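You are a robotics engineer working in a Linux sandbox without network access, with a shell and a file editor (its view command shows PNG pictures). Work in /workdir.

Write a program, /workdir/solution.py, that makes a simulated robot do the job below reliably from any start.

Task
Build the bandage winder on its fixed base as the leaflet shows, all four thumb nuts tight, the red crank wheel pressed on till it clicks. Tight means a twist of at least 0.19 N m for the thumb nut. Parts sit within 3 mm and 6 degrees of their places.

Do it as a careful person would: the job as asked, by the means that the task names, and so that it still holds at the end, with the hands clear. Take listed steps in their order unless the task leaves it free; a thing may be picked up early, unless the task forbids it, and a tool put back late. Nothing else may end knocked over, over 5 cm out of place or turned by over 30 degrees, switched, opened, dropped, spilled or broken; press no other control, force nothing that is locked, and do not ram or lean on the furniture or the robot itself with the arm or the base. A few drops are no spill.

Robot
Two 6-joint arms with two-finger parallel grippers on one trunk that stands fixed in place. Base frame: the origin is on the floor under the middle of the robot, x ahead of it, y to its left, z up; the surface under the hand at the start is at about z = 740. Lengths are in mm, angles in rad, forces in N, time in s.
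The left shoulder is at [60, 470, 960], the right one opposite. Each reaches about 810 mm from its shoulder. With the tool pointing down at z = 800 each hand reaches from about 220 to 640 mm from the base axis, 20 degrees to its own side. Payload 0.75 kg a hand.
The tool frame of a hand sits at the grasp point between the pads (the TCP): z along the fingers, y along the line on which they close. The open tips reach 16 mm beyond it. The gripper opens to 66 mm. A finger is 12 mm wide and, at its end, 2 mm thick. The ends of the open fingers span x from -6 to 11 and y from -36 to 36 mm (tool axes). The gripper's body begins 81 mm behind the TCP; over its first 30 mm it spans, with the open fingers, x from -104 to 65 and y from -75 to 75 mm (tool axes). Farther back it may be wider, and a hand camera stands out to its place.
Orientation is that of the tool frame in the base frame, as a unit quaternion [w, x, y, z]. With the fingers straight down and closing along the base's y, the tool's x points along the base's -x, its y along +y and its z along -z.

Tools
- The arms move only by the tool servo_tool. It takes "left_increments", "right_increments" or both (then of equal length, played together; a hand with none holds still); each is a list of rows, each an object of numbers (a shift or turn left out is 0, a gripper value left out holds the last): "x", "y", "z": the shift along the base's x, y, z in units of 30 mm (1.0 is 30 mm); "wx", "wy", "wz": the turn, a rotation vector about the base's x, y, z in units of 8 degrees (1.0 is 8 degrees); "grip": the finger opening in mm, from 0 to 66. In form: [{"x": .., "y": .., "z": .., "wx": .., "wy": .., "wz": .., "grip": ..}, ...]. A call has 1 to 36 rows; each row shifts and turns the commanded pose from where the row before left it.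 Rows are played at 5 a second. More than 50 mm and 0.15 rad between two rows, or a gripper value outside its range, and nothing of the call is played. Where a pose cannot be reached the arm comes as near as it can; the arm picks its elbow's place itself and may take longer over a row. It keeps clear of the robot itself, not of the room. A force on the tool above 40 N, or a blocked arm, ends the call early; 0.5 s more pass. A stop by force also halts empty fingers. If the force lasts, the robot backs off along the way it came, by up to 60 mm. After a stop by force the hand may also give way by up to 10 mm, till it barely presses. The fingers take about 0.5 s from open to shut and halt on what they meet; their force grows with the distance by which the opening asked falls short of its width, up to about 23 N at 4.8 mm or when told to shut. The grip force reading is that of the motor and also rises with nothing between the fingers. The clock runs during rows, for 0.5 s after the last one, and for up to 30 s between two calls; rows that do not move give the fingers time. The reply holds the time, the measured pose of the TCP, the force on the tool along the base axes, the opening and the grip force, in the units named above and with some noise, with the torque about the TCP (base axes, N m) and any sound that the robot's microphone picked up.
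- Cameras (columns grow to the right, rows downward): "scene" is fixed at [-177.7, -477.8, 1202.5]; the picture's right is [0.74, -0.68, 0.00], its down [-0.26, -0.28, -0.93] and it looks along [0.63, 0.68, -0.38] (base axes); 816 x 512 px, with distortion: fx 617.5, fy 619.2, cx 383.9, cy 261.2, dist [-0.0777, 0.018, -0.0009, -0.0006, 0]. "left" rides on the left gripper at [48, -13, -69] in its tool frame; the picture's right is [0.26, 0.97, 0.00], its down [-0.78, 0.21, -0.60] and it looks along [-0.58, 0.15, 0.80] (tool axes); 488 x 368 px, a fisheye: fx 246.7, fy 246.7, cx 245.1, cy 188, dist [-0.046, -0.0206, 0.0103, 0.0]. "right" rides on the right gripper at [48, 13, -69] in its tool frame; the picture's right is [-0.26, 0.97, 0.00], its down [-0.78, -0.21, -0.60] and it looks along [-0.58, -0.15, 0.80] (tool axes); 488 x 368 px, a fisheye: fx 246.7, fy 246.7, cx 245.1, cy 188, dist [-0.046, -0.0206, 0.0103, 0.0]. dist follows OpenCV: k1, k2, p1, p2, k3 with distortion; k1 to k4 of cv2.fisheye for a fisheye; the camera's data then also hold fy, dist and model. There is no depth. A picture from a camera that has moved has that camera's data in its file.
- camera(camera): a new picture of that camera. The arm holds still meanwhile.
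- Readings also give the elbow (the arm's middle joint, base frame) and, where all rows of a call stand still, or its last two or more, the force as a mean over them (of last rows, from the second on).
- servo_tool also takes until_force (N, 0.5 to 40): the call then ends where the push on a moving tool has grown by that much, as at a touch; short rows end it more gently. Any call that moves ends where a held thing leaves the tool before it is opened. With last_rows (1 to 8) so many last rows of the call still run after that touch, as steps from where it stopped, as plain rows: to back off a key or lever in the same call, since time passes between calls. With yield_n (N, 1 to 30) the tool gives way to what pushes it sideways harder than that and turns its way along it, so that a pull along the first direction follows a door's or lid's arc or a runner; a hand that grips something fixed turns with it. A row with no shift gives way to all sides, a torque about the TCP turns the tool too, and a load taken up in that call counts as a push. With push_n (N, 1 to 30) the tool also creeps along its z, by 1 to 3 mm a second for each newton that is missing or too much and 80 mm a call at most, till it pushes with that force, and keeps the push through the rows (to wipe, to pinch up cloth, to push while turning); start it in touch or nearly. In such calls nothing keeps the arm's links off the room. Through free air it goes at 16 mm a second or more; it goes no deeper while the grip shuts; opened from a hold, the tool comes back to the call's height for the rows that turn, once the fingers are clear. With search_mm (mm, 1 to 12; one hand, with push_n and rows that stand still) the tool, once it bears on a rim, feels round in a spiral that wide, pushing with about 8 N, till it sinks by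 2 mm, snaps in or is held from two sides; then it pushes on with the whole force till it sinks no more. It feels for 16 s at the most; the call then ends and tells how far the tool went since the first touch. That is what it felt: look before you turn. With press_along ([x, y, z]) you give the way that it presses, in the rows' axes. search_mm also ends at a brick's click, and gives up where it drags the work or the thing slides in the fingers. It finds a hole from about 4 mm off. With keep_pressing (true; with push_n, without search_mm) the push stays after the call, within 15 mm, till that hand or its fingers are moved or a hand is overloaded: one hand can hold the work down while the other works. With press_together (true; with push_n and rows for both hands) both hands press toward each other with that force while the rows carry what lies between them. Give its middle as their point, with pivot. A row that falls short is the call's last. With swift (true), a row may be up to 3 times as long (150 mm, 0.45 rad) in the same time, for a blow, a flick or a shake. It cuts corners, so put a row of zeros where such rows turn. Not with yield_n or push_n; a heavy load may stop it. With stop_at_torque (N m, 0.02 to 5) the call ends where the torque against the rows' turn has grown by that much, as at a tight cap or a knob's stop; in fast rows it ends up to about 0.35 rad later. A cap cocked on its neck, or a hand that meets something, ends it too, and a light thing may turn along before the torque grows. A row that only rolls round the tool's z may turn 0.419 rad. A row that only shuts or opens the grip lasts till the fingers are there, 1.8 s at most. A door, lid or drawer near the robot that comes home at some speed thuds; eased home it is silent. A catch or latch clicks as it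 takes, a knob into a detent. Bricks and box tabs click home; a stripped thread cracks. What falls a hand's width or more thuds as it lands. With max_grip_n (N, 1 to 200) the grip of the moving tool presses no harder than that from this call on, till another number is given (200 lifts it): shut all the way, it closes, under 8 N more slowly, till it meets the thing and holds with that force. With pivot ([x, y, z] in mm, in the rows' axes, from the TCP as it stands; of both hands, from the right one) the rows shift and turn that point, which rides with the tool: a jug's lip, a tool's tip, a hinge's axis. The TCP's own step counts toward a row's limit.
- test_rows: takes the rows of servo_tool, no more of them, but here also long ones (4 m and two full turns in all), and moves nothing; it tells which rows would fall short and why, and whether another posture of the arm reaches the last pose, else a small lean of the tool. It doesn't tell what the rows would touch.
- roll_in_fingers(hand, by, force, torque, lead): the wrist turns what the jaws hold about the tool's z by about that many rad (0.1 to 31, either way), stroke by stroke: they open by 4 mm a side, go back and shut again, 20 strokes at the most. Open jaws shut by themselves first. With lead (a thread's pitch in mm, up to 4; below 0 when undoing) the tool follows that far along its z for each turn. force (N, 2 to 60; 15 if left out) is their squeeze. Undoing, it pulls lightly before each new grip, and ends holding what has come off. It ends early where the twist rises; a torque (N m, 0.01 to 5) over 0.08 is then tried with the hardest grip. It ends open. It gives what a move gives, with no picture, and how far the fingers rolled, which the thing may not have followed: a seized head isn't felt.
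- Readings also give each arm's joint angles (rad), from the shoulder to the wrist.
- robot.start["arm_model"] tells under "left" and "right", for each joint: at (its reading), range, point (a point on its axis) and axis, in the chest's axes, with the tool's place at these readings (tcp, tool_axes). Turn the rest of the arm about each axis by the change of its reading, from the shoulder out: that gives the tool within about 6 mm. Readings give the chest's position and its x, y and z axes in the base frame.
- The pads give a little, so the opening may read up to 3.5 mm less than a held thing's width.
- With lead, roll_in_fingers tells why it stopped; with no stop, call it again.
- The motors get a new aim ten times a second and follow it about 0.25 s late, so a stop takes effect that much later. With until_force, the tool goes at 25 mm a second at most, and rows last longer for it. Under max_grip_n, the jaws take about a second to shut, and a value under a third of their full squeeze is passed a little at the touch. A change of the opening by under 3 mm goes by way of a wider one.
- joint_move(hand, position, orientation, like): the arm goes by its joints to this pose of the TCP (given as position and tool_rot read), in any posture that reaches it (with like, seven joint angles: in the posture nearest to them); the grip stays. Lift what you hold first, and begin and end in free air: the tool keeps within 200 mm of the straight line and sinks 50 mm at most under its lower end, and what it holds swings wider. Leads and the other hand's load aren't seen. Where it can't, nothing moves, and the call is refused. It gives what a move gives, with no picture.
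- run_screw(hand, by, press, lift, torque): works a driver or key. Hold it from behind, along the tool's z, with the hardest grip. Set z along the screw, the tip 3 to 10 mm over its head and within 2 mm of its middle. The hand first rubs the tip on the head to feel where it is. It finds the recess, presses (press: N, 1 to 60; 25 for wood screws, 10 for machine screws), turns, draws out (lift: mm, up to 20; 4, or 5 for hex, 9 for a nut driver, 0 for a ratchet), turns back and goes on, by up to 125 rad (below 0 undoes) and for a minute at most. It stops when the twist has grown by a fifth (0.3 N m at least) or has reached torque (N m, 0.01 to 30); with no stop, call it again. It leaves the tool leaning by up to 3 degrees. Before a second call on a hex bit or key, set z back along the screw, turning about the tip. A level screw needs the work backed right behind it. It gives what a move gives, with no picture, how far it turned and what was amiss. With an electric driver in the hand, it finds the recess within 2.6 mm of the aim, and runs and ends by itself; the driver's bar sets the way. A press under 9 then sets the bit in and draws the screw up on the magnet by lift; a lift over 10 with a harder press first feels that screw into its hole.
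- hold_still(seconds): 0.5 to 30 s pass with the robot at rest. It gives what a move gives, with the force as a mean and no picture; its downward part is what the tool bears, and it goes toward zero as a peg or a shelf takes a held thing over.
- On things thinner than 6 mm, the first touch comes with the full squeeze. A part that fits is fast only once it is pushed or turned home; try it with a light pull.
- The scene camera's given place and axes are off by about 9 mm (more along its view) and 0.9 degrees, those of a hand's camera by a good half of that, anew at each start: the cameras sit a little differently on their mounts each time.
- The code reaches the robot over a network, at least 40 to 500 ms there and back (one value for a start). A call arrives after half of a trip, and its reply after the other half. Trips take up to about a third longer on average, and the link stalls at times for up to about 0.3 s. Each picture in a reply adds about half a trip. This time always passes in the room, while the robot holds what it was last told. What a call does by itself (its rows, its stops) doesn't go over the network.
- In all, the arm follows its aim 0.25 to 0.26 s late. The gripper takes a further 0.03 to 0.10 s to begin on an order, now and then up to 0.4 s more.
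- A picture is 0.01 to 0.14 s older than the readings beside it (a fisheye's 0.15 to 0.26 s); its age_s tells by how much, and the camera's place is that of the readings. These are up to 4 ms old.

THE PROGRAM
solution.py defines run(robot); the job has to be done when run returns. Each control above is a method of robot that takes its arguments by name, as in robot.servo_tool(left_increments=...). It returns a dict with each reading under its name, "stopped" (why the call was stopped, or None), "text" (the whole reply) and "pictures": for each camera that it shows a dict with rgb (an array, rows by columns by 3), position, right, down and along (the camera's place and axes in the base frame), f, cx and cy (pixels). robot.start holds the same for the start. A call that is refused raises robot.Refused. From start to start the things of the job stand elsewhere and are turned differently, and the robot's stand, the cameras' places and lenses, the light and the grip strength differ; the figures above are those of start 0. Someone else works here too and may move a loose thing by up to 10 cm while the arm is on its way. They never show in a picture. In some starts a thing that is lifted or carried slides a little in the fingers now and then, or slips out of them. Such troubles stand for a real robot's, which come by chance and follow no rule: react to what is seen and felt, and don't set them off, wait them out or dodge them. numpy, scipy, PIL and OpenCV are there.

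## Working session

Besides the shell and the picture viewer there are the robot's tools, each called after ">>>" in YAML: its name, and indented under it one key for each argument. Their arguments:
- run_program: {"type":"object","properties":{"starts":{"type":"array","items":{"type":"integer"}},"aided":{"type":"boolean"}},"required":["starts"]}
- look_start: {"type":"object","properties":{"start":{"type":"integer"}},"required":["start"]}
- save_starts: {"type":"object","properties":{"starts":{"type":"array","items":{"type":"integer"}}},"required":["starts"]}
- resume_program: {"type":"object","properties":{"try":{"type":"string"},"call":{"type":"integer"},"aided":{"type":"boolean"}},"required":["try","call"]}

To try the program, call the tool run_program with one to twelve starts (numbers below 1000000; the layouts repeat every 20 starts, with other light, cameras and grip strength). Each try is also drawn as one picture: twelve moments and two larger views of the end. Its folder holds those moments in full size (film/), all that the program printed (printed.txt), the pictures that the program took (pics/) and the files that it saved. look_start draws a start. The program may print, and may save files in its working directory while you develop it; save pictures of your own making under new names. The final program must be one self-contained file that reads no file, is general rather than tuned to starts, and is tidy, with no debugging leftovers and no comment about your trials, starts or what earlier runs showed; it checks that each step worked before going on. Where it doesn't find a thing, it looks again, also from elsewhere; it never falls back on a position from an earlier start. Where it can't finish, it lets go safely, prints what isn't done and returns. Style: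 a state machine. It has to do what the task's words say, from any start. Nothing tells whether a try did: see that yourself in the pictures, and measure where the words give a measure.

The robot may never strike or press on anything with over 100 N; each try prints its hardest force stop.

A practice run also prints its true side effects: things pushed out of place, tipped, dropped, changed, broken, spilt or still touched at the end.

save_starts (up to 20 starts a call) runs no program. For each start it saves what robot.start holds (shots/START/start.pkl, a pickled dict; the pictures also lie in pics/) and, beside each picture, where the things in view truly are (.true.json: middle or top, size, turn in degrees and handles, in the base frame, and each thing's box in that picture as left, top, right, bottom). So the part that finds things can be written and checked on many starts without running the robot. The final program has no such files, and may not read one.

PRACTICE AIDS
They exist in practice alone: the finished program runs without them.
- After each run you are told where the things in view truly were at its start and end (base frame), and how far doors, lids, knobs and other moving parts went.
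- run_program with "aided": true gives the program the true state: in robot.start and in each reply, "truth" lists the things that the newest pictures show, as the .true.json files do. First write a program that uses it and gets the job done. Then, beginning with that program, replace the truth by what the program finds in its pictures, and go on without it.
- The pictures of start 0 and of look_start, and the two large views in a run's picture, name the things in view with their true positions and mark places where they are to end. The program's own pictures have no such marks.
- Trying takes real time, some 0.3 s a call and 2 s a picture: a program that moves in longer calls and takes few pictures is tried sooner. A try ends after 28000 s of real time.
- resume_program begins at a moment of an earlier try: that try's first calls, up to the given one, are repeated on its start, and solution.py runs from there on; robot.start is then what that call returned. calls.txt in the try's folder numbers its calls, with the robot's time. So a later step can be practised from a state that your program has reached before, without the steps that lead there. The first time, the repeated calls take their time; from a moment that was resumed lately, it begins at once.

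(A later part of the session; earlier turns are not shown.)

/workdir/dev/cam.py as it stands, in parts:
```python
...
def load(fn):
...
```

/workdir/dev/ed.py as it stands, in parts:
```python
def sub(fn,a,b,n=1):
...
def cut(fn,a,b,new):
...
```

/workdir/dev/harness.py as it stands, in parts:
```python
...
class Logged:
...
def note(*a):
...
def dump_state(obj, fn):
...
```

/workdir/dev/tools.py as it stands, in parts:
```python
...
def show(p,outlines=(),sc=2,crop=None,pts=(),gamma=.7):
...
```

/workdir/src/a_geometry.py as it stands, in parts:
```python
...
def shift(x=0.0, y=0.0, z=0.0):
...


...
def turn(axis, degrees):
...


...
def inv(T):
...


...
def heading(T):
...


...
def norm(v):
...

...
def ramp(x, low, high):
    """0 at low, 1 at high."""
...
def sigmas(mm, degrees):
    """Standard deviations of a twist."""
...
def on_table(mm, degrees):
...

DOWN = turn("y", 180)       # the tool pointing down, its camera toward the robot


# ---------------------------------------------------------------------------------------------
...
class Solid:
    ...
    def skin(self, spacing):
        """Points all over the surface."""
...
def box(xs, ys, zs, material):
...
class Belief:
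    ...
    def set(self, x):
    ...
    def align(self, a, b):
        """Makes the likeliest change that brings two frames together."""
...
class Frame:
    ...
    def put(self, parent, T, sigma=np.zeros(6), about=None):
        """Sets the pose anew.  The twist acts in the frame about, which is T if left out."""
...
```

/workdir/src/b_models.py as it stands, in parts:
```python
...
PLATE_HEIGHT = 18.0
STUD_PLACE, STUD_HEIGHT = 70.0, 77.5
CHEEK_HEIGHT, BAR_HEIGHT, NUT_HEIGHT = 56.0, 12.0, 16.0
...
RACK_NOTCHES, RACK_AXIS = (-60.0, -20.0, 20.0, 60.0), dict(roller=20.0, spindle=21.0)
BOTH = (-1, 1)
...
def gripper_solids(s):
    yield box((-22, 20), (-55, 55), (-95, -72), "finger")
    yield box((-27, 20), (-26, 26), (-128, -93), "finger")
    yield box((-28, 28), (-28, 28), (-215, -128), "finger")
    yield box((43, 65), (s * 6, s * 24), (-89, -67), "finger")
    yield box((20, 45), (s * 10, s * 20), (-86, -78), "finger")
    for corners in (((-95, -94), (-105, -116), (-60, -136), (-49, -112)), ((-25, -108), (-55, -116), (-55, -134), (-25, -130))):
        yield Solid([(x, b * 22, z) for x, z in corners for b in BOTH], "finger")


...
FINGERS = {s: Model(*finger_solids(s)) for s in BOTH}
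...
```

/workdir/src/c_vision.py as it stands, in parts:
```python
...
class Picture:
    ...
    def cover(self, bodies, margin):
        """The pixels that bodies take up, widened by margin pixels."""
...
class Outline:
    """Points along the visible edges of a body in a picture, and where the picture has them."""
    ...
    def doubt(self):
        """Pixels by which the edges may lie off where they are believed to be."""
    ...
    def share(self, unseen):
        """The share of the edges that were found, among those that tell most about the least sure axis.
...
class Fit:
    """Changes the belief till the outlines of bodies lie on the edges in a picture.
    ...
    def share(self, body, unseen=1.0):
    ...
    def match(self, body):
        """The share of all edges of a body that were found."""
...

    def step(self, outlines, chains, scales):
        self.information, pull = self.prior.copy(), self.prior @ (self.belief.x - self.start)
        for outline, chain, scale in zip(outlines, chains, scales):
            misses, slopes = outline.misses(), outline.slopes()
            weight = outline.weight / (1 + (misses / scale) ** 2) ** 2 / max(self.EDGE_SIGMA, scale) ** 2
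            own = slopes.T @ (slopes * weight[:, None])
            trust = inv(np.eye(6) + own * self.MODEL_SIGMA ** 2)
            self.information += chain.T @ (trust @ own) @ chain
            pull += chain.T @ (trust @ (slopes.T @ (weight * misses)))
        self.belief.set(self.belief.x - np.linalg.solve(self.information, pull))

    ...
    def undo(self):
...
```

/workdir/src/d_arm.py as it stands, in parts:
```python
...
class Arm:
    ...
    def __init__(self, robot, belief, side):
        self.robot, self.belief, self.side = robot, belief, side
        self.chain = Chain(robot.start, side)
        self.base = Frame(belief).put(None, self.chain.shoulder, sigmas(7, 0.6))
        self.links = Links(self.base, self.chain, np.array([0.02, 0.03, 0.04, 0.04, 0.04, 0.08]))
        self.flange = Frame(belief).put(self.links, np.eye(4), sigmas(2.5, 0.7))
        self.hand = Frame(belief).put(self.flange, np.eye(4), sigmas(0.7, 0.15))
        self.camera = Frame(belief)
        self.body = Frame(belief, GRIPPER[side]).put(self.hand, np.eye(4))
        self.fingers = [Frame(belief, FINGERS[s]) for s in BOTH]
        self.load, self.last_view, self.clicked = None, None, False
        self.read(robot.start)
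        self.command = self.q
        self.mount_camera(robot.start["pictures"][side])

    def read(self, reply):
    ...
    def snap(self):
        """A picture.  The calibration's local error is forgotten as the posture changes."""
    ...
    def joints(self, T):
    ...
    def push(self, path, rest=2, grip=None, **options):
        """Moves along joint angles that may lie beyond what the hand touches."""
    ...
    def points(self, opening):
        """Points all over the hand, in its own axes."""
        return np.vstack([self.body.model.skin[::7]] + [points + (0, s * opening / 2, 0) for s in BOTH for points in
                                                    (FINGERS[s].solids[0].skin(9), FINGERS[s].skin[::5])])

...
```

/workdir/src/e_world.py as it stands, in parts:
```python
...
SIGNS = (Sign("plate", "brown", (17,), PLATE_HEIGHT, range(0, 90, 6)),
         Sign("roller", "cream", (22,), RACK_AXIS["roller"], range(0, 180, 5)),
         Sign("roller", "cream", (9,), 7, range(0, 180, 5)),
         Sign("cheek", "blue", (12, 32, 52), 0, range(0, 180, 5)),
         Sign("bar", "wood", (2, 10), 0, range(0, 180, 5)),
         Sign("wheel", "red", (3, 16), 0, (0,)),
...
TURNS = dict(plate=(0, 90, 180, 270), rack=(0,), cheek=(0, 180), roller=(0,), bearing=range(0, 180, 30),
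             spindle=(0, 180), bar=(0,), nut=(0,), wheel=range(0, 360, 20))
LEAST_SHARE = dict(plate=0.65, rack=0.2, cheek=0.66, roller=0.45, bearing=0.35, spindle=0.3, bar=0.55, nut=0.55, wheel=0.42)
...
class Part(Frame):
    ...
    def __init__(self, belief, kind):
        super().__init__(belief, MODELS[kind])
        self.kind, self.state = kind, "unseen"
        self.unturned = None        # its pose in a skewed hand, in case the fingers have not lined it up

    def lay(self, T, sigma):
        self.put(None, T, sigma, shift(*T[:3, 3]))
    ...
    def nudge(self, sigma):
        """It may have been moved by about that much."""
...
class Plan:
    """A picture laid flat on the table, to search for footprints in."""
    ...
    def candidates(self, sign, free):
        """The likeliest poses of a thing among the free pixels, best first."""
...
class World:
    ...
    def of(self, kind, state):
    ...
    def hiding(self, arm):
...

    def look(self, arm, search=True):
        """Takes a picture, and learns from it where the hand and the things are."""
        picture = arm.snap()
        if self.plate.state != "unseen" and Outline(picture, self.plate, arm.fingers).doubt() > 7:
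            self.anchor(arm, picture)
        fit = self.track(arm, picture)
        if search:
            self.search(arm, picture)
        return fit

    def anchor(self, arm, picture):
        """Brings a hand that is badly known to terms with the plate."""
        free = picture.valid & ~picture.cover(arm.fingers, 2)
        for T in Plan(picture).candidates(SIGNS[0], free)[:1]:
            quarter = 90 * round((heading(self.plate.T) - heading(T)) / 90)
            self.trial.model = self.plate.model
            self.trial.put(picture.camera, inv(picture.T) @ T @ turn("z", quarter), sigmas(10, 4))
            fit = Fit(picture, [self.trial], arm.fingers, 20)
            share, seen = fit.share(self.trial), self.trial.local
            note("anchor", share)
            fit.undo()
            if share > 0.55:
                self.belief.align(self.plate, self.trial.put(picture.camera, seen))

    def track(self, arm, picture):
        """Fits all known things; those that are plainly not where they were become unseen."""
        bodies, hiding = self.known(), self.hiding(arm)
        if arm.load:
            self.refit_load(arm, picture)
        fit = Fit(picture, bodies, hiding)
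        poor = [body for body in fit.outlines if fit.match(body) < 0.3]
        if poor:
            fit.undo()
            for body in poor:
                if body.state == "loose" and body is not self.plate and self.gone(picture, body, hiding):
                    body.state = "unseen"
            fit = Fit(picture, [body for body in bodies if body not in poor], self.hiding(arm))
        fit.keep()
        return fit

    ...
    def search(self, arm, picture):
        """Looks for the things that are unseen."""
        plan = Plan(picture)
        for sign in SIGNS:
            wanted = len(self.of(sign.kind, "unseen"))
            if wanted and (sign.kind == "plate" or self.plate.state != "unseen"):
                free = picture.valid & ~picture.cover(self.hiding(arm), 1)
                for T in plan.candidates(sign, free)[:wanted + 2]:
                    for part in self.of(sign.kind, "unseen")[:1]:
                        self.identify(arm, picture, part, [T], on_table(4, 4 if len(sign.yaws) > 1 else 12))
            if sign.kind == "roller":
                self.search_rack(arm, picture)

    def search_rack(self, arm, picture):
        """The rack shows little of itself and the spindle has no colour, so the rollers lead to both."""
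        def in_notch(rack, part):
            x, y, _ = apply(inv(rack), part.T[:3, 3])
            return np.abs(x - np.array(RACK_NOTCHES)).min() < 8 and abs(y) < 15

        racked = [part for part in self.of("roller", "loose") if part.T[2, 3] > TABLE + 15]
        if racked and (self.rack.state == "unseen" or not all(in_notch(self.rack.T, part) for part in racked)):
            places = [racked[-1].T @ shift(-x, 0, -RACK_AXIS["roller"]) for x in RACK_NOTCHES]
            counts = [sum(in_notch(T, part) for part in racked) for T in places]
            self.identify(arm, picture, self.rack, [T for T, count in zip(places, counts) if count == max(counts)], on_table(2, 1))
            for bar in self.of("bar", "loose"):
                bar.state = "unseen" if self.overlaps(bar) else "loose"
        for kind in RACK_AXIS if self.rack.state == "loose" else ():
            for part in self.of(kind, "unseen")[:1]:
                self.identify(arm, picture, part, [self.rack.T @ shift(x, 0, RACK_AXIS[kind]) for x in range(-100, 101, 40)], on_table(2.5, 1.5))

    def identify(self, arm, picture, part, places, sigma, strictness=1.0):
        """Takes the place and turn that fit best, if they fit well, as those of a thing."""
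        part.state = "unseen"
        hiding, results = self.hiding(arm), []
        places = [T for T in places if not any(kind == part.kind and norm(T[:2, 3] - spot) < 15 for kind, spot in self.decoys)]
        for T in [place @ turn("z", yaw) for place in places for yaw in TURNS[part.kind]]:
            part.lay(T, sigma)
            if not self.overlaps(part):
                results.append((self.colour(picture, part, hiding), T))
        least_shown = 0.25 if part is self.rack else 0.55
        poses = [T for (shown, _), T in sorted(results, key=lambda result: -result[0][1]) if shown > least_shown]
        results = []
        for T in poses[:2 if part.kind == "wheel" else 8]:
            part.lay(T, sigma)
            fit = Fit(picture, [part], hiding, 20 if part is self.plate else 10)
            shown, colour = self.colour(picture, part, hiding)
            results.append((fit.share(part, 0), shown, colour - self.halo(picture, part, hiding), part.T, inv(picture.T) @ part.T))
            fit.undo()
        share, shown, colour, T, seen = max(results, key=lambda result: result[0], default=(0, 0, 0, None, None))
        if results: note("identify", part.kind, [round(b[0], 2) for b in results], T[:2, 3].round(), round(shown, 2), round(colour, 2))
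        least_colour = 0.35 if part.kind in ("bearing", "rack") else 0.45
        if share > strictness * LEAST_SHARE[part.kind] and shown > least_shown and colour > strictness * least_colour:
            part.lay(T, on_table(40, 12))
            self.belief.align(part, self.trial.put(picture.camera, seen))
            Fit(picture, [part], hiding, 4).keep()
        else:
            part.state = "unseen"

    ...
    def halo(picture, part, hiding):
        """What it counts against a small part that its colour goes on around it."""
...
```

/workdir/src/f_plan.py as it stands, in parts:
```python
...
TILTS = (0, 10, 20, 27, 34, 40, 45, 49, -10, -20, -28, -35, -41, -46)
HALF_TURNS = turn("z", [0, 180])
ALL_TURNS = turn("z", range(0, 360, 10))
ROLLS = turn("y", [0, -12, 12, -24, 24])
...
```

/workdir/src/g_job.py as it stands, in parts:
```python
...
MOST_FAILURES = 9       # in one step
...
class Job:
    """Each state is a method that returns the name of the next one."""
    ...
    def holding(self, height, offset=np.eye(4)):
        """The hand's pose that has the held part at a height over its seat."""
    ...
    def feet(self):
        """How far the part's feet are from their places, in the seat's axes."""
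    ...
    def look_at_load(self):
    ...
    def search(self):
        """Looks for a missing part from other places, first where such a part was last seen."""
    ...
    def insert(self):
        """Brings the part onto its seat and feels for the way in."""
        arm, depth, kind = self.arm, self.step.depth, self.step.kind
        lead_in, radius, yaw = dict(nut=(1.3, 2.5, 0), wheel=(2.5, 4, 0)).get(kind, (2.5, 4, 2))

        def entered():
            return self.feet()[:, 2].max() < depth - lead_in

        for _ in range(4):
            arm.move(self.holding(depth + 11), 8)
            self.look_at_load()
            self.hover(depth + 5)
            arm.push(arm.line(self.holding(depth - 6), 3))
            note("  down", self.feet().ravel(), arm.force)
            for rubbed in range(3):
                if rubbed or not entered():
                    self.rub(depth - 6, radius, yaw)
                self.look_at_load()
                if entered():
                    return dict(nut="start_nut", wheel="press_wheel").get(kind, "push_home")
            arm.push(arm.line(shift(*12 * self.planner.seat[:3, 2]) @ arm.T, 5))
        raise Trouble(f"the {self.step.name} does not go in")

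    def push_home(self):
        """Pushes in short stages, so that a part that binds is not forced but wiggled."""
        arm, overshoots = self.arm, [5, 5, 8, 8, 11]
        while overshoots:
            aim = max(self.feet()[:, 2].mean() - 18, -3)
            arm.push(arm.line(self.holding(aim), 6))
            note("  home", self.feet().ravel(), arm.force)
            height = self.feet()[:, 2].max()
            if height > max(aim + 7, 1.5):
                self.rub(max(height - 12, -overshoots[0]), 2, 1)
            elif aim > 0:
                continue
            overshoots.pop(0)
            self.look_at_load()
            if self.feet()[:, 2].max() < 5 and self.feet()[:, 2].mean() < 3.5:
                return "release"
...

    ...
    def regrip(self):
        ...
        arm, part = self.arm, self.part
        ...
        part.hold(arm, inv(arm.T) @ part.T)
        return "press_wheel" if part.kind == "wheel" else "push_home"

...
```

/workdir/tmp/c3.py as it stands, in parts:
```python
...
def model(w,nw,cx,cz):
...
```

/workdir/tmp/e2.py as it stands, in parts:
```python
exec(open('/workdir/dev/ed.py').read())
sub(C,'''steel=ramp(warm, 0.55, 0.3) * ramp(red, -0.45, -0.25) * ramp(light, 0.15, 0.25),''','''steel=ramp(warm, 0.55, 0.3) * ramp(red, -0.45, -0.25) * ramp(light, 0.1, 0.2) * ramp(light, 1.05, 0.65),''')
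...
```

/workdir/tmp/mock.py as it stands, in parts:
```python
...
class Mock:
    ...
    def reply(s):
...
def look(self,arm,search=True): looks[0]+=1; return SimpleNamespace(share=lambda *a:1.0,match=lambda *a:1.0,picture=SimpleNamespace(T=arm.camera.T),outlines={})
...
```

```bash
cd /workdir && cat dev/base.py dev/harness.py dev/ed.py dev/mk.sh dev/x10.py; cat tmp/n.sh tmp/l.py tmp/t.py tmp/v.py
```

```text
def drive(job,state,until,most=4):
    while state not in until:
        note('STATE',state,job.step.name if job.todo else '', round(job.arm.reply['time']) if job.arm else 0,round(_time.process_time()))
        job.next=state; dump_state(job,f'state_{Logged.count:04d}_{state}.pkl')
        try: state=getattr(job,state)()
        except Trouble as e:
            note('TROUBLE',e); job.failures+=1; state='recover'
            if job.failures>most: return None
    job.next=state; dump_state(job,f'state_{Logged.count:04d}_{state}.pkl')
    return state
def resume(robot,fn):
    import glob
    fn=glob.glob('/workdir/runs/'+fn)[0]; Logged.count=int(fn.split('state_')[1][:4]); r=Logged(robot); job=load_state(fn,r); return r,job
def g6(a,b): return gap(a,b)/sigmas(1,1)


# ======================= development harness =======================
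import gzip as _gz, pickle as _pk, io as _io, time as _time, os as _os, traceback as _tb
np.set_printoptions(precision=2, suppress=True, linewidth=200)
_notes = open('notes.txt', 'w') if globals().get('_LIVE', True) else None
class Logged:
    count = 0
    def __init__(s, robot):
        s.r = robot; s.start = robot.start; s.Refused = robot.Refused; s.f = open('log.pkl', 'wb'); _pk.dump(('start', {'base': Logged.count}, robot.start), s.f)
    def __getattr__(s, name):
        def call(**k):
            o = getattr(s.r, name)(**k); Logged.count += 1; _pk.dump((name, k, o), s.f); s.f.flush(); return o
        return call
def note(*a):
    t = ' '.join(str(round(float(x), 2)) if isinstance(x, (float, np.floating)) else str(x) for x in a)
    if _notes: _notes.write(f'[{Logged.count}] {t}\n'); _notes.flush()
    elif globals().get('VERBOSE'): print(t)
def _models(): return {**{('M', k): v for k, v in MODELS.items()}, **{('F', k): v for k, v in FINGERS.items()}, **{('G', k): v for k, v in GRIPPER.items()}}
def dump_state(obj, fn):
    ids = {id(v): k for k, v in _models().items()}
    class P(_pk.Pickler):
        def persistent_id(s, o):
            if isinstance(o, Logged): return ('robot', 0)
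            if isinstance(o, Model): return ids.get(id(o))
            if isinstance(o, type) and globals().get(o.__name__) is o and o.__module__ == Arm.__module__: return ('class', o.__name__)
        def reducer_override(s, o):
            if isinstance(o, dict) or isinstance(o, type) or type(o).__module__ != Arm.__module__ or not hasattr(o, '__dict__') or callable(o): return NotImplemented
            d = dict(o.__dict__)
            if 'reply' in d: d['reply'] = {k: v for k, v in d['reply'].items() if k != 'pictures'}
            return (object.__new__, (type(o),), d)
    with _gz.open(fn, 'wb', 1) as f: P(f).dump(obj)
def load_state(fn, robot=None):
    class U(_pk.Unpickler):
        def persistent_load(s, k): return robot if k[0] == 'robot' else globals()[k[1]] if k[0] == 'class' else _models()[k]
    return U(_gz.open(fn, 'rb') if open(fn,'rb').read(2)==b'\x1f\x8b' else open(fn,'rb')).load()
if _notes:
    _os.makedirs('pre', exist_ok=True); _look = World.look
    def _spy(self, arm, *a, **k):
        dump_state(self, f'pre/{Logged.count + 1:04d}.pkl'); return _look(self, arm, *a, **k)
    World.look = _spy
def sub(fn,a,b,n=1):
    fn='/workdir/'+fn
    s=open(fn).read(); assert s.count(a)>=1,(fn,a); open(fn,'w').write(s.replace(a,b,n))
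def cut(fn,a,b,new):
    fn='/workdir/'+fn
    s=open(fn).read(); i=s.index(a); j=s.index(b,i) if b else len(s); open(fn,'w').write(s[:i]+new+s[j:])
A,B,C,D,E,F,G=['src/'+n+'.py' for n in ('a_geometry','b_models','c_vision','d_arm','e_world','f_plan','g_job')]
#!/bin/bash
cd /workdir && cat src/*.py dev/harness.py dev/base.py "$@" > solution.py && python -m py_compile solution.py
def which(robot):
    import pickle
    return min(range(20),key=lambda i: norm(np.array(pickle.load(open(f'/workdir/shots/{i}/start.pkl','rb'))['right_position'])-robot.start['right_position']))
rng=np.random.default_rng(1)
def pattern(kind,n=34):
    r=np.arange(1,n+1); env=np.minimum(1,(n-r)/3)
    if kind=='plain': return np.zeros((n,3))
    if kind=='y': return np.c_[0*r,2.5*np.sin(r*np.pi/3)*env,0*r]
    if kind=='x': return np.c_[2.5*np.sin(r*np.pi/3)*env,0*r,0*r]
    if kind=='rose':
        a=np.pi/4+(r//6)*np.pi*3/8; s=2.8*np.sin(r*np.pi/3)*env
        return np.c_[s*np.cos(a),s*np.sin(a),0*r]
    if kind=='yaw':
        s=np.sin(r*np.pi/3)*env; k=(r//6)%2
        return np.c_[0*r,2.5*s*k,2.2*s*(1-k)]
def sweep(self,h0,h1,kind,bias,n=34):
    P=pattern(kind,n) if kind!='plain' else np.zeros((5,3)); hs=np.linspace(h0,h1,len(P)+1)[1:]
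    self.arm.push(self.arm.joints(self.holding(0,np.array([flat(x+bias[0],y+bias[1],h,w) for (x,y,w),h in zip(P,hs)]))))
def cycles(self):
    arm,depth=self.arm,self.step.depth; seam=depth-13
    kinds=list(rng.permutation(['plain','y','x','rose','yaw','rose']))
    for kind in kinds:
        bias=rng.normal(0,.6,2); h=self.feet()[:,2].mean()
        sweep(self,h,seam-7,kind,bias); self.look_at_load(); f=self.feet()
        ok=f[:,2].max()<seam-1.8
        note('RESULT',self.step.kind,kind,int(ok),bias,f.ravel(),arm.force)
        for how in ('rose','y','lift','lift'):
            if ok: break
            h=self.feet()[:,2].mean()
            if how=='lift':
                arm.push(arm.line(self.holding(seam+4),3)); self.look_at_load(); h=self.feet()[:,2].mean()
            sweep(self,h if how=='lift' else seam-6,seam-7,'rose' if how=='lift' else how,bias); self.look_at_load(); f=self.feet(); ok=f[:,2].max()<seam-1.8
            note('UNJAM',self.step.kind,how,int(ok),f.ravel())
        arm.push(arm.line(self.holding(depth-6),3)); self.look_at_load()
        if self.feet()[:,2].max()>depth-2.5: Job.insert(self)
    sweep(self,self.feet()[:,2].mean(),seam-7,'rose',(0,0))
    return _home(self)
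_home=Job.push_home; Job.push_home=cycles
def run(robot):
    try:
        i=which(robot); note('START',i); globals()['rng']=np.random.default_rng(i)
        job=Job(Logged(robot)); job.todo=[STEPS[k] for k in ((0,8) if i%2 else (1,9))]
        drive(job,'survey',('finish',),1)
    except Exception: note(_tb.format_exc())
#!/bin/bash
# usage: n.sh run_start from to
awk -v a=$2 -v b=${3:-99999} '{n=substr($1,2,length($1)-2)+0; if(n>=a&&n<=b) print}' /workdir/runs/${1/_/_start}/notes.txt | grep -v "identify" | cut -c1-${W:-170}
exec(open('/workdir/dev/tools.py').read())
run=sys.argv[1].replace('_','_start'); log=runlog(run); base=log[0][1].get('base',0)
for n in range(int(sys.argv[2]),int(sys.argv[3])+1):
    name,k,o=log[n-base]
    side='left' if 'left_increments' in k or k.get('camera')=='left' or k.get('hand')=='left' else 'right'
    rows=k.get(side+'_increments',[]); tot=np.sum([[r.get(a,0) for a in('x','y','z','wx','wy','wz')] for r in rows],axis=0)*[30,30,30,8,8,8] if rows else ''
    print(n,name,side,len(rows),tot,{a:b for a,b in k.items() if 'increments' not in a} if name!='camera' else '',*( [o['time'],o[side+'_position'],'F',o[side+'_wrist_force'],'T',o[side+'_ft_torque'],o[side+'_gripper_width'],(o['stopped'] or '')[:200],o.get('sound','')] if name!='camera' else []))
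exec(open('/workdir/dev/tools.py').read())
run=sys.argv[1].replace('_','_start'); log=runlog(run); base=log[0][1].get('base',0); last=None
for n in range(int(sys.argv[3]),int(sys.argv[4])+1):
    o=log[n-base][2]
    t=[(t['centre'],t['size'],t['yaw']) for t in o.get('truth',[]) if sys.argv[2] in t['name']]
    if t and t!=last: print(n,t); last=t
    extra=[l for l in o['text'].split('\n') if not l.startswith(('left','right','time','chest','stops so','stopped','truth'))]
    if extra and log[n-base][0]!='camera': print(n,extra)
exec(open('/workdir/dev/tools.py').read())
VERBOSE=True; ims=[]; lab=[]; sc=2; search=False; cols=None; crop=(0,0,488,368); plain=False
for arg in sys.argv[1:]:
    if arg.startswith('sc='): sc=float(arg[3:]); continue
    if arg.startswith('cols='): cols=int(arg[5:]); continue
    if arg.startswith('crop='): crop=eval(arg[5:]); continue
    if arg=='search': search=True; continue
    if arg=='plain': plain=True; continue
    run,ns=arg.split(':'); run=run.replace('_','_start'); log=runlog(run)
    for n in map(int,ns.split(',')):
        w,a,f=relook(run,n,search,log); ims.append(show(f.picture,sc=sc,crop=crop) if plain else overlay(w,a,f.picture,sc=sc,crop=crop)); lab.append(f'{run}:{n}')
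        print(run,n,' '.join(f'{b.kind}{"*" if b.state=="held" else ""}:{f.match(b):.2f}/{f.share(b):.2f}' for b in f.outlines))
sheet(ims,cols or min(len(ims),2 if sc>1.2 else 4),labels=lab)
```

```bash
cd /workdir && cat tmp/u5.py; cat dev/tools.py | head -100; head -30 runs/017_start17/notes.txt | cut -c1-150; grep -h anchor runs/016_*/notes.txt | awk '{print $1, $3}' | tr '\n' ' ' | cut -c1-1500
```

```text
exec(open('/workdir/dev/tools.py').read())
def replay(run,verbose=False,last=20):
    log=runlog(run); i=int(run.split('start')[1])%20
    r=Feed(); r.start=log[0][2]; w=World(r); ims=[]; t0=time.time(); hist=[]
    for n,k,o in log[1:last+1]:
        if n=='servo_tool':
            for a in w.arms: a.read(o)
        else:
            r.now=o; a=w.left if k['camera']=='left' else w.right
            if verbose: print('--- view',len(hist))
            f=w.look(a); p=f.picture
            hist.append(f"{len(w.known())}/{f.share(w.plate):.2f}")
            if verbose: ims.append(overlay(w,a,p,sc=1.1,crop=(0,0,488,290)))
    tr=[x for x in map(truth_pose,truth_things(i)) if x]+[('plate',flat(*BASES[i],758))]
    G=flat(*BASES[i],758)@inv(w.plate.T); out=[]
    for p in w.parts:
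        if p.state=='unseen': out.append('NO '+p.kind); continue
        c=[gd(T,G@p.T) for k,T in tr if k==p.kind]
        if not c: continue
        g=min(c,key=lambda g:norm(g[:3])); g[5]=0 if p.kind in('nut','wheel') else wrap(g[5],180) if p.kind in('bar','roller','bearing','rack') else g[5]
        if norm(g[:2])>2.5 or abs(g[5])>2: out.append(f'{p.kind}{g[[0,1,5]].round(1)}')
    print(run,round(time.time()-t0),'s',' '.join(hist),w.plate.T[:2,3].round(),out)
    if verbose: sheet(ims,3)
    return w
if __name__=='__main__':
    if sys.argv[1]=='v': VERBOSE=True; replay(sys.argv[2].replace('_','_start'),verbose=True)
    else:
        for a in sys.argv[1:]: replay(a.replace('_','_start'),last=20 if a[:3]!='007' else 22)
import glob,json,pickle,sys,os,time
for f in sorted(glob.glob('/workdir/src/*.py')): exec(compile(open(f).read(),f,'exec'))
_LIVE=False; exec(compile(open("/workdir/dev/harness.py").read(),"harness","exec"))
np.set_printoptions(precision=2,suppress=True,linewidth=170)
def runlog(run):
    f=open(glob.glob(f'/workdir/runs/{run}/log.pkl')[0],'rb'); out=[]
    while True:
        try: out.append(pickle.load(f))
        except Exception: break
    return out
def show(p,outlines=(),sc=2,crop=None,pts=(),gamma=.7):
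    im=(np.clip(p.rgb/1.7,0,1)**gamma*255).astype(np.uint8)[:,:,::-1]
    x0,y0,x1,y1=crop or (0,0,im.shape[1],im.shape[0])
    im=cv2.warpAffine(np.ascontiguousarray(im),np.array([[sc,0,-x0*sc],[0,sc,-y0*sc]],float),(int((x1-x0)*sc),int((y1-y0)*sc)),flags=cv2.INTER_CUBIC)
    for o in outlines:
        px=p.project(apply(inv(p.T)@o.body.T,o.points)); m=o.misses()
        for q,w,e in zip(px,o.weight,m):
            c=(0,255,0) if w>.3 and abs(e)<1.2 else (0,0,255) if w>.3 else (255,0,255)
            cv2.circle(im,tuple(int(v) for v in np.rint((q-(x0,y0))*sc*16)),12,c,-1,cv2.LINE_AA,4)
    for q in pts: cv2.drawMarker(im,tuple(int(v) for v in np.rint((np.array(q)-(x0,y0))*sc)),(0,255,255),cv2.MARKER_CROSS,8)
    return im
def sheet(ims,cols,fn='/workdir/tmp/a.png',labels=None):
    h=max(i.shape[0] for i in ims); w=max(i.shape[1] for i in ims)
    ims=[cv2.copyMakeBorder(i,0,h-i.shape[0],0,w-i.shape[1],0) for i in ims]
    for k,i in enumerate(ims): cv2.putText(i,str(labels[k] if labels else k),(3,16),0,0.5,(0,255,255),1)
    while len(ims)%cols: ims.append(np.zeros_like(ims[0]))
    cv2.imwrite(fn,np.vstack([np.hstack(ims[j:j+cols]) for j in range(0,len(ims),cols)]))
KIND={'winder cheek':'cheek','brass bearing':'bearing','clamp bar':'bar','guide roller':'roller','winder spindle':'spindle','thumb nut':'nut','crank wheel':'wheel','notched rest':'rack'}
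def truth_things(i):
    T={}
    for c in('scene','left','right'):
        for t in json.load(open(f'/workdir/shots/{i%20}/pics/000_{c}.true.json'))['things']: T[(t['name'],tuple(t['centre']))]=t
    return list(T.values())
def truth_pose(t):
    k=KIND.get(t['name'])
    if not k: return None
    x,y,z=t['centre']
    return k,(flat(x,y,z,t['yaw'])@shift(y=10*(k=='spindle')) if k in('roller','spindle') else flat(x,y,z-t['size'][2]/2,t['yaw']+(0 if k=='wheel' else 90)))
BASES={i:(490,120) for i in range(20)}; BASES.update({0:(440,170),3:(440,70),4:(490,70),10:(440,70),16:(440,70),18:(440,70),19:(440,70)})
def start_of(i): return pickle.load(open(f'/workdir/shots/{i}/start.pkl','rb'))
def gd(A,B): g=gap(A,B); g[3:]/=DEG; return g
BASES.update({8:(540,70),9:(490,70)})
def seats():
    P=np.eye(4); out=[]
    out+=[('cheek',shift(y=s*70)) for s in (1,-1)]
    out+=[('roller',shift(x,0,f+3.85)) for x,f in ROLLER_SLOTS]
    out+=[('bearing',shift(NOTCH_X,s*70,NOTCH_FLOOR)) for s in (1,-1)]
    out+=[('spindle',shift(NOTCH_X,0,SPINDLE_HEIGHT))]
    out+=[('bar',shift(0,s*70,56)) for s in (1,-1)]
    out+=[('nut',shift(a*70,b*70,68)) for a in (1,-1) for b in (1,-1)]
    out+=[('wheel',shift(NOTCH_X,SPINDLE_STOP,SPINDLE_HEIGHT)@turn('x',90))]
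    return out
def true_world(i):
    class R: start=start_of(i)
    w=World(R()); w.plate.lay(flat(*BASES[i],758),np.zeros(6))
    for x in map(truth_pose,truth_things(i)):
        if x and w.of(x[0],'unseen'): w.of(x[0],'unseen')[0].lay(x[1],np.zeros(6))
    return w
class Feed:
    def camera(s,camera): return s.now
def relook(run,n,search=False,log=None):
    """world after redoing the look of call n"""
    log=log or runlog(run); r=Feed(); base=log[0][1].get('base',0); name,k,r.now=log[n-base]; assert name=='camera',name
    fn=f'/workdir/runs/{run}/pre/{n:04d}.pkl'
    if os.path.exists(fn): w=load_state(fn,r)
    else:
        c=[f for f in sorted(glob.glob(f'/workdir/runs/{run}/state_*')) if int(f.split('state_')[1][:4])<n][-1]; w=load_state(c,r).world
        for a in w.arms: a.read(log[n-1][2] if log[n-1][0]!='camera' else log[n-2][2])
    a=w.left if k['camera']=='left' else w.right
    return w,a,w.look(a,search)
def overlay(w,a,p,**k): return show(p,[Outline(p,b,w.hiding(a)).search(2) for b in w.known()],**k)
def track_commands(run,side):
    """yields call number, dead-reckoned joint commands of all rows (less sag), measured q"""
    log=runlog(run); st=log[0][2]; ch=Chain(st,side)
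    def rd(o):
        w,x,y,z=o[side+'_tool_rot']; return inv(ch.shoulder)@pose(o[side+'_position'],Rotation.from_quat([x,y,z,w]).as_matrix())
    q=ch.inverse(rd(st)); C=ch.forward(q+Arm.SAG*ch.weight(q))
    for n,(name,k,o) in enumerate(log):
        if name=='servo_tool' and side+'_increments' in k:
            Cs=[]
            for r in k[side+'_increments']:
                C=moved(C,np.array([r.get(a,0) for a in ('x','y','z','wx','wy','wz')])*sigmas(30,8)); Cs.append(C)
            c=ch.inverse(np.array(Cs)); yield n,c-Arm.SAG*ch.weight(c),ch.inverse(rd(o)),o
            if o['stopped']: C=rd(o)
BASES[12]=(540,70)
def topview(w,extra=(),sc=1.0):
    im=np.full((int(620*sc),int(1000*sc),3),235,np.uint8); px=lambda P: np.rint(np.c_[560-P[:,1],830-P[:,0]]*sc).astype(np.int32)
    col=dict(plate=(60,90,140),rack=(120,190,220),cheek=(200,100,30),roller=(190,230,240),bearing=(0,190,220),spindle=(130,130,130),bar=(80,150,200),nut=(0,0,0),wheel=(0,0,220))
    rr,cc=np.nonzero(w.strangers>0)
    for q in px(np.c_[AREA_X[cc],AREA_Y[rr]]): cv2.circle(im,tuple(map(int,q)),1,(200,160,200),-1)
    for p in w.known():
        for s in p.model.solids: cv2.fillConvexPoly(im,cv2.convexHull(px(apply(p.T,s.points))),(200,200,200) if p.kind=='plate' and s.material==MATERIAL['steel'] else col[p.kind])
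    for P in extra:
        for q in px(P): cv2.circle(im,tuple(map(int,q)),1,(0,160,0),-1)
    for s in(1,-1): cv2.circle(im,tuple(map(int,px(np.array([[60,s*470]]))[0])),int(600*sc),(160,160,160),1); cv2.circle(im,tuple(map(int,px(np.array([[60,s*470]]))[0])),int(700*sc),(160,160,160),1)
    return im
[0] START 17
[0] STATE survey left cheek 0 3
[3] identify plate [0.78, 0.74, 0.35, 0.36] [491. 100.] 0.99 0.89
[3] identify roller [0.93] [446. 330.] 0.96 0.83
[3] identify roller [0.12] [476. 352.] 0.67 0.47
[3] identify rack [0.22, 0.11, 0.07] [467. 326.] 0.47 0.27
[3] identify roller [0.0] [488. 370.] 0.71 0.44
[3] identify rack [0.22, 0.11, 0.07] [467. 326.] 0.47 0.27
[3] identify cheek [0.3, 0.4] [524. -76.] 0.96 0.51
[3] identify bearing [0.29, 0.21, 0.34, 0.31, 0.17, 0.12] [340. 104.] 1.0 0.49
[3] identify nut [0.86] [284.  10.] 1.0 0.74
[3] identify nut [0.9] [354. -36.] 1.0 0.68
[3] identify nut [0.84] [356.  10.] 1.0 0.76
[3] identify nut [0.08] [188. 260.] 1.0 -0.39
[3] identify nut [0.06] [278. 394.] 1.0 -0.09
[3] identify nut [0.27] [217.  30.] 1.0 -0.23
[5] identify roller [0.69] [512. 342.] 1.0 0.86
[5] identify roller [0.64] [468. 344.] 1.0 0.88
[5] identify rack [0.49, 0.33, 0.27] [490. 344.] 0.79 0.67
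[5] identify spindle [0.57, 0.67, 0.06, 0.02, 0.17, 0.16, 0.06, 0.06] [551. 336.] 0.96 0.8
[5] identify rack [0.47, 0.39, 0.27] [491. 341.] 0.72 0.71
[5] identify cheek [0.53, 0.3] [410. -93.] 0.96 0.66
[5] identify cheek [0.89, 0.3] [443. -43.] 0.73 0.93
[5] identify cheek [0.08] [408. -65.] 0.64 0.42
[5] identify bar [0.08] [507. 200.] 1.0 0.69
[5] identify bar [0.12] [393. 106.] 1.0 0.3
[5] identify wheel [0.71, 0.69] [574. 488.] 1.0 0.66
[5] identify bearing [0.43, 0.37, 0.26, 0.3, 0.24, 0.17] [374. 502.] 1.0 0.7
[5] identify bearing [0.5, 0.54, 0.3, 0.29, 0.09, 0.16] [321. 122.] 0.93 0.5
[5] identify nut [0.77] [338.  30.] 1.0 0.69
[14] 0.75 [14] 0.63 [14] 0.81 [26] 0.06 [14] 0.81 [14] 0.66 [16] 0.74 [14] 0.78 [14] 0.87 [14] 0.84 
```

```bash
cd /workdir && cp -r src bak/src_017 && cat > tmp/ed1.py <<'EOF'
exec(open('/workdir/dev/ed.py').read())
sub(D,"np.array([0.02, 0.03, 0.04, 0.04, 0.04, 0.08])","np.array([0.02, 0.03, 0.04, 0.04, 0.04, 0.1])")
sub(B,"yield box((-22, 20), (-55, 55), (-95, -72), \"finger\")","yield box((-25, 25), (-72, 72), (-95, -66), \"finger\")")
sub(D,"return np.vstack([self.body.model.skin[::7]] + [points + (0, s * opening / 2, 0) for s in BOTH for points in\n                                                    (FINGERS[s].solids[0].skin(9), FINGERS[s].skin[::5])])",
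"""fingers = [points + (0, s * opening / 2, 0) for s in BOTH for points in (FINGERS[s].solids[0].skin(9), FINGERS[s].skin[::5])]
        rail = self.body.model.solids[0].skin(12)
        return np.vstack([self.body.model.skin[::9], rail[rail[:, 2] > rail[:, 2].max() - 0.1], *fingers])""")
cut(E,"    def look(self, arm, search=True):","    def track(self",'''    def look(self, arm, search=True):
        """Takes a picture, and learns from it where the hand and the things are."""
        picture = arm.snap()
        if self.plate.state != "unseen" and Outline(picture, self.plate, self.hiding(arm)).doubt() > 2.5:
            self.anchor(arm, picture)
        fit = self.track(arm, picture)
        if search:
            self.search(arm, picture)
        return fit

    def anchor(self, arm, picture):
        """Brings a hand that is badly known to terms with the plate, if that is far from where it should show."""
        fit = Fit(picture, [self.plate], self.hiding(arm))
        plain = fit.match(self.plate)
        fit.undo()
        free = picture.valid & ~picture.cover(arm.fingers, 2)
        for T in Plan(picture).candidates(SIGNS[0], free)[:1] if plain < 0.65 else ():
            quarter = 90 * round((heading(self.plate.T) - heading(T)) / 90)
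            self.trial.model = self.plate.model
            self.trial.put(picture.camera, inv(picture.T) @ T @ turn("z", quarter), sigmas(10, 4))
            fit = Fit(picture, [self.trial], arm.fingers, 20)
            better, seen = fit.share(self.trial) > 0.55 and fit.match(self.trial) > plain + 0.08, self.trial.local
            note("anchor", plain, fit.share(self.trial), fit.match(self.trial), better)
            fit.undo()
            if better:
                self.belief.align(self.plate, self.trial.put(picture.camera, seen))

''')
EOF
python tmp/ed1.py; export OMP_NUM_THREADS=1; sed -i 's/if verbose: print(.--- view.,len(hist))/if verbose: print("--- view",len(hist))/' tmp/u5.py; python tmp/u5.py v 017_17 | grep -v identify
```

```text
--- view 0
--- view 1
anchor 0.6 0.72 0.77 True
--- view 2
--- view 3
--- view 4
--- view 5
--- view 6
--- view 7
--- view 8
017_start17 22 s 6/0.00 14/0.75 14/0.83 14/0.82 14/0.68 15/0.61 17/0.84 17/0.72 17/0.63 [485. 119.] ['spindle[ -0.7   0.4 179.8]']
```

```bash
cd /workdir && cat tmp/i1.py; echo ------; cat tmp/i2.py; ls runs | awk -F_ '{print $1}' | uniq -c | tr '\n' ' '; du -sh runs; df -h /workdir | tail -1
```

```text
# per-turn scores of loose parts against truth
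exec(open('/workdir/dev/tools.py').read())
out=[]
for run in sys.argv[2:]:
    log=runlog(run); fns=sorted(glob.glob(f'runs/{run}/pre/*.pkl'))
    for k,fn in enumerate(fns):
        n=int(fn[-8:-4])
        if n>=len(log) or log[n][0]!='camera': continue
        if n>40 and k%3: continue
        tr=[x for x in map(truth_pose,log[n][2].get('truth',[])) if x and x[0] in('spindle','bearing','cheek') and x[1][2,3]<763]
        if not tr: continue
        w,a,f=relook(run,n,n<40,log); p=f.picture
        for kind,Tt in tr:
            c=[q for q in w.of(kind,'loose') if norm(q.T[:2,3]-Tt[:2,3])<25]
            if not c: continue
            part=c[0]; T0=flat(*part.T[:3,3],heading(Tt)+wrap(heading(part.T)-heading(Tt),180 if kind!='bearing' else 1e-6)); part.state='unseen'; hiding=w.hiding(a); res=[]
            for yaw in TURNS[kind]:
                part.lay(T0@turn('z',yaw+(np.random.uniform(-12,12) if kind=='bearing' else 0)),on_table(3,6)); fit=Fit(p,[part],hiding,10); sh,col=w.colour(p,part,hiding); o=fit.outlines.get(part)
                res.append((abs(wrap(heading(part.T)-heading(Tt),180 if kind=='bearing' else 360)),fit.share(part,0),fit.match(part),len(o.points) if o else 0,sh,col)); fit.undo()
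            part.lay(T0,on_table(3,3)); out.append((run,n,kind,norm(T0[:3,3]-p.T[:3,3]),np.array(res)))
    pickle.dump(out,open(sys.argv[1],"wb")); print(run,len(out),flush=True)
------
import pickle,numpy as np,sys
np.set_printoptions(precision=2,suppress=True,linewidth=170)
out=sum([pickle.load(open(f,'rb')) for f in sys.argv[1:]],[])
for kind in ('spindle','bearing','cheek'):
    rows=[o for o in out if o[2]==kind and o[4][:,4].max()>0.55]
    print(kind,len(rows))
    crit=dict(share=lambda r:r[:,1],match=lambda r:r[:,2],ev=lambda r:(r[:,2]-.45)*r[:,3],col=lambda r:r[:,5],mix=lambda r:r[:,2]+r[:,5]+.3*r[:,1])
    for lo,hi in((0,200),(200,300),(300,600)):
        R=[o[4] for o in rows if lo<=o[3]<hi]
        if not R: continue
        print(' ',lo,hi,len(R),{k:round(np.mean([r[f(r).argmax(),0]<12 for r in R]),2) for k,f in crit.items()})
        good=np.array([r[r[:,0].argmin()] for r in R]); print('     good pct10/50',np.percentile(good[:,1:],[5,20,50],axis=0).T.tolist().__repr__()[:0],np.percentile(good[:,1:],[5,20,50],axis=0).T.round(2).tolist())
for o in out:
    if o[2]=='spindle' and o[4][:,4].max()>.55: print(o[0],o[1],round(o[3]),o[4][np.argsort(o[4][:,0])].ravel())
      1 002       1 003       1 004       2 005       2 006      10 007       4 008       1 009       1 010       1 011       8 012       8 013       8 014       1 015      10 016      12 017 3.8G	runs
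/dev/vda        252G  5.4G   76G   7% /
```

```bash
cd /workdir && ls tmp/*.pkl | head -20; python - <<'EOF'
import pickle,glob,numpy as np
out=[]
for f in glob.glob('tmp/i*.pkl'): out+=pickle.load(open(f,'rb'))
import collections
d=collections.defaultdict(list)
for o in out:
    if o[2]=='spindle' and o[4][:,4].max()>.55:
        r=o[4][np.argsort(o[4][:,0])]; ev=(r[:,2]-.45)*r[:,3]; d[o[0]].append(f'{o[3]:.0f}:{ev[0]-ev[1]:.0f}')
for k,v in d.items(): print(k,' '.join(v))
EOF
```

```text
tmp/fit004.pkl
tmp/i1a.pkl
tmp/i1b.pkl
tmp/kin006.pkl
tmp/poses004.pkl
tmp/s1.pkl
tmp/s2.pkl
tmp/u5.pkl
016_start1 325:16 415:12 504:5 330:8 378:6 159:18
016_start4 321:25 416:3 509:1 292:38 154:17
016_start18 411:8 314:17 400:1 485:6 322:12
016_start8 416:8 314:16 393:8 473:4 289:26 281:36 347:-1 351:21 291:31 413:7 397:6 399:7 420:4 394:20 392:22 269:14 235:19
016_start15 315:13 393:7 217:20 163:-5 162:12
016_start19 388:9 380:-4 382:21 373:12
016_start11 445:1 320:3 402:9 488:9 277:16 447:4
016_start12 339:0 430:16 338:10 418:6 568:2 393:7 338:13 483:1 372:6 348:15 389:17 380:16 381:17 380:10
016_start0 410:5 309:5 357:7 423:14 598:1 278:9 264:10 249:11 230:8 239:27 228:27 218:35 215:27 249:20 232:30 229:18 234:30 214:31 213:31 239:15 229:21 227:25 226:25 233:29 224:28
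016_start14 450:8 324:5 395:8 476:7 315:20 310:24 289:5 645:-1
```

```bash
cd /workdir && cat > tmp/ed2.py <<'EOF'
exec(open('/workdir/dev/ed.py').read())
sub(C,'''    def step(self, outlines''','''    def evidence(self, body):
        """Edge points that were found speak for the pose of a body, and the others against it."""
        return (self.match(body) - 0.45) * len(self.outlines[body].points) if body in self.outlines else -99.0

    def step(self, outlines''')
sub(E,"spindle=(0, 180), bar","spindle=(0,), bar")
sub(E,'''            results.append((fit.share(part, 0), shown, colour - self.halo(picture, part, hiding), part.T, inv(picture.T) @ part.T))
            fit.undo()
        share, shown, colour, T, seen = max(results, key=lambda result: result[0], default=(0, 0, 0, None, None))
        if results: note("identify", part.kind, [round(b[0], 2) for b in results], T[:2, 3].round(), round(shown, 2), round(colour, 2))
''','''            merit = fit.evidence(part) if part.kind == "bearing" else fit.share(part, 0)
            results.append((merit, fit.share(part, 0), shown, colour - self.halo(picture, part, hiding), part.T, inv(picture.T) @ part.T))
            fit.undo()
        _, share, shown, colour, T, seen = max(results, key=lambda result: result[0], default=(0, 0, 0, 0, None, None))
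        if results: note("identify", part.kind, [round(b[1], 2) for b in results], round(share, 2), T[:2, 3].round(), round(shown, 2), round(colour, 2))
''')
sub(E,'''                self.identify(arm, picture, part, [self.rack.T @ shift(x, 0, RACK_AXIS[kind]) for x in range(-100, 101, 40)], on_table(2.5, 1.5))
''','''                self.identify(arm, picture, part, [self.rack.T @ shift(x, 0, RACK_AXIS[kind]) for x in range(-100, 101, 40)], on_table(2.5, 1.5))

    def orient(self, arm, picture, spindle):
        """The ends of the spindle differ little, so the evidence of all pictures is added up."""
        hiding, self.trial.model = [body for body in self.hiding(arm) if body is not spindle], spindle.model
        evidence = []
        for half in HALF_TURNS:
            fit = Fit(picture, [self.trial.put(None, spindle.T @ half, on_table(3, 3))], hiding, 10)
            evidence.append(fit.evidence(self.trial))
            fit.undo()
        if min(evidence) > -99:
            spindle.evidence += evidence[0] - evidence[1]
            note("orient", evidence[0] - evidence[1], spindle.evidence)
        if spindle.evidence < 0:
            spindle.rest, spindle.evidence = spindle.rest @ HALF_TURNS[1], -spindle.evidence
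            spindle.nudge(on_table(3, 1))
            self.belief.set(self.belief.x)
''')
sub(E,'''            if sign.kind == "roller":
                self.search_rack(arm, picture)
''','''            if sign.kind == "roller":
                self.search_rack(arm, picture)
        for spindle in self.of("spindle", "loose"):
            self.orient(arm, picture, spindle)
''')
sub(E,'''in case the fingers have not lined it up
''','''in case the fingers have not lined it up
        self.evidence = 0.0         # what speaks for its lying this way round
''')
sub(F,'HALF_TURNS = turn("z", [0, 180])\n','')
sub(A,'DOWN = turn("y", 180)       # the tool pointing down, its camera toward the robot\n','DOWN = turn("y", 180)       # the tool pointing down, its camera toward the robot\nHALF_TURNS = turn("z", [0, 180])\n')
sub(B,"STUD_PLACE, STUD_HEIGHT = 70.0, 77.5","STUD_PLACE, STUD_HEIGHT, STUD_SHOULDER = 70.0, 77.5, 64.5")
sub(G,'''return dict(nut="start_nut", wheel="press_wheel").get(kind, "push_home")''','''return dict(cheek="pass_shoulder", bar="pass_shoulder", nut="start_nut", wheel="press_wheel").get(kind, "push_home")''')
sub(G,'''    def push_home(self):''','''    def pass_shoulder(self):
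        """Swings a part to and fro as it comes down over the shoulders at which the studs' threads end.

        A soft arm that is held up pushes away from its base, so the swings are drawn toward that.
        """
        arm, shoulder = self.arm, STUD_SHOULDER - self.step.seat[2, 3]
        outward = (inv(self.world.plate.T @ self.place)[:3, :3] @ (arm.T - arm.base.T)[:3, 3])[:2]
        outward, rows = complex(*outward) / norm(outward), np.arange(1, 35)
        for swing in (2.8, 3.5, 4.5, 5.5, 3.0, 6.5):
            height = self.feet()[:, 2]
            if height.max() < shoulder - 1.8:
                return "push_home"
            heights = np.interp(rows, (0, 24), (min(height.mean(), shoulder + 5), shoulder - 7))
            swings = swing * np.sin(rows * np.pi / 3) * np.exp(1j * np.array([0, 1.2, -0.6, 0.6, -1.2, 0])[rows // 6])
            offsets = outward * (swings - 0.3 * swing - 0.35 * np.maximum(shoulder - heights, 0)) * ramp(rows, 35, 31)
            arm.push(arm.joints(self.holding(0, np.array([shift(o.real, o.imag, h) for o, h in zip(offsets, heights)]))))
            self.look_at_load()
            note("  swung", swing, int(self.feet()[:, 2].max() < shoulder - 1.8), self.feet().ravel(), arm.force)
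        return "push_home"

    def push_home(self):''')
sub(G,'''return "press_wheel" if part.kind == "wheel" else "push_home"''','''return dict(cheek="pass_shoulder", bar="pass_shoulder", wheel="press_wheel").get(part.kind, "push_home")''')
EOF
python tmp/ed2.py
cat > dev/x11.py <<'EOF'
LIMIT=3300
def run(robot):
    job=None
    try:
        r=Logged(robot); job,state=Job(r),'survey'
        while state:
            now=max(a.reply['time'] for a in job.world.arms)
            note('STATE',state,job.step.name if job.todo else '',round(now),round(_time.process_time()))
            job.next=state; dump_state(job,f'state_{Logged.count:04d}_{state}.pkl')
            try: state=getattr(job,state)()
            except (Trouble,robot.Refused) as e:
                note('TROUBLE',e); print(f'Trouble in {state} at {round(now)}: {str(e)[:100]}'); job.failures+=1; state='recover' if job.part else 'survey'
            if state and (job.failures>MOST_FAILURES or now>LIMIT): state='finish'
    except Exception: note(_tb.format_exc()); print(_tb.format_exc()[-400:])
EOF
export OMP_NUM_THREADS=1; (python tmp/u5.py $(ls runs | grep -E '^017' | sed 's/start//') > tmp/o1.txt 2>&1 &) ; python tmp/u5.py $(ls runs | grep -E '^016' | sed 's/start//') > tmp/o2.txt 2>&1; sleep 45; cat tmp/o1.txt tmp/o2.txt | cut -c1-200
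```

```text
016_start0 25 s 6/0.00 12/0.84 14/0.73 14/0.66 15/0.74 16/0.79 17/0.82 17/0.71 17/0.63 [444. 169.] []
016_start1 32 s 4/0.00 10/0.82 12/0.70 12/0.81 12/0.70 14/0.68 15/0.88 16/0.73 16/0.62 [494. 126.] ['NO rack', 'roller[-2.5 16.5  0.4]']
016_start11 24 s 6/0.00 12/0.83 12/0.72 12/0.86 12/0.76 14/0.81 17/0.84 17/0.76 17/0.67 [485. 122.] []
016_start12 18 s 0/0.00 0/0.00 0/0.00 0/0.00 0/0.00 0/0.00 10/0.00 10/0.72 10/0.71 [531.  56.] ['NO cheek', 'NO cheek', 'NO bearing', 'NO bar', 'NO bar', 'NO nut', 'NO nut']
016_start14 29 s 6/0.00 12/0.76 13/0.70 13/0.75 13/0.67 14/0.79 15/0.85 16/0.65 16/0.48 [494. 117.] ['NO bearing']
016_start15 30 s 8/0.00 11/0.77 13/0.78 13/0.73 13/0.69 13/0.66 17/0.79 17/0.72 17/0.61 [492. 125.] []
016_start18 25 s 6/0.00 13/0.81 13/0.80 13/0.66 13/0.58 13/0.75 17/0.74 17/0.83 17/0.78 [442.  70.] []
016_start19 20 s 10/0.00 13/0.85 13/0.84 13/0.68 13/0.68 15/0.77 17/0.88 17/0.87 17/0.66 [439.  70.] []
016_start4 27 s 7/0.00 11/0.73 12/0.82 12/0.81 12/0.65 14/0.88 16/0.84 17/0.61 17/0.66 [493.  72.] ['spindle[-1.7 -4.4 -0.2]']
016_start8 23 s 0/0.00 12/0.00 12/0.74 13/0.62 13/0.66 15/0.86 16/0.72 17/0.71 17/0.64 [535.  67.] []
```

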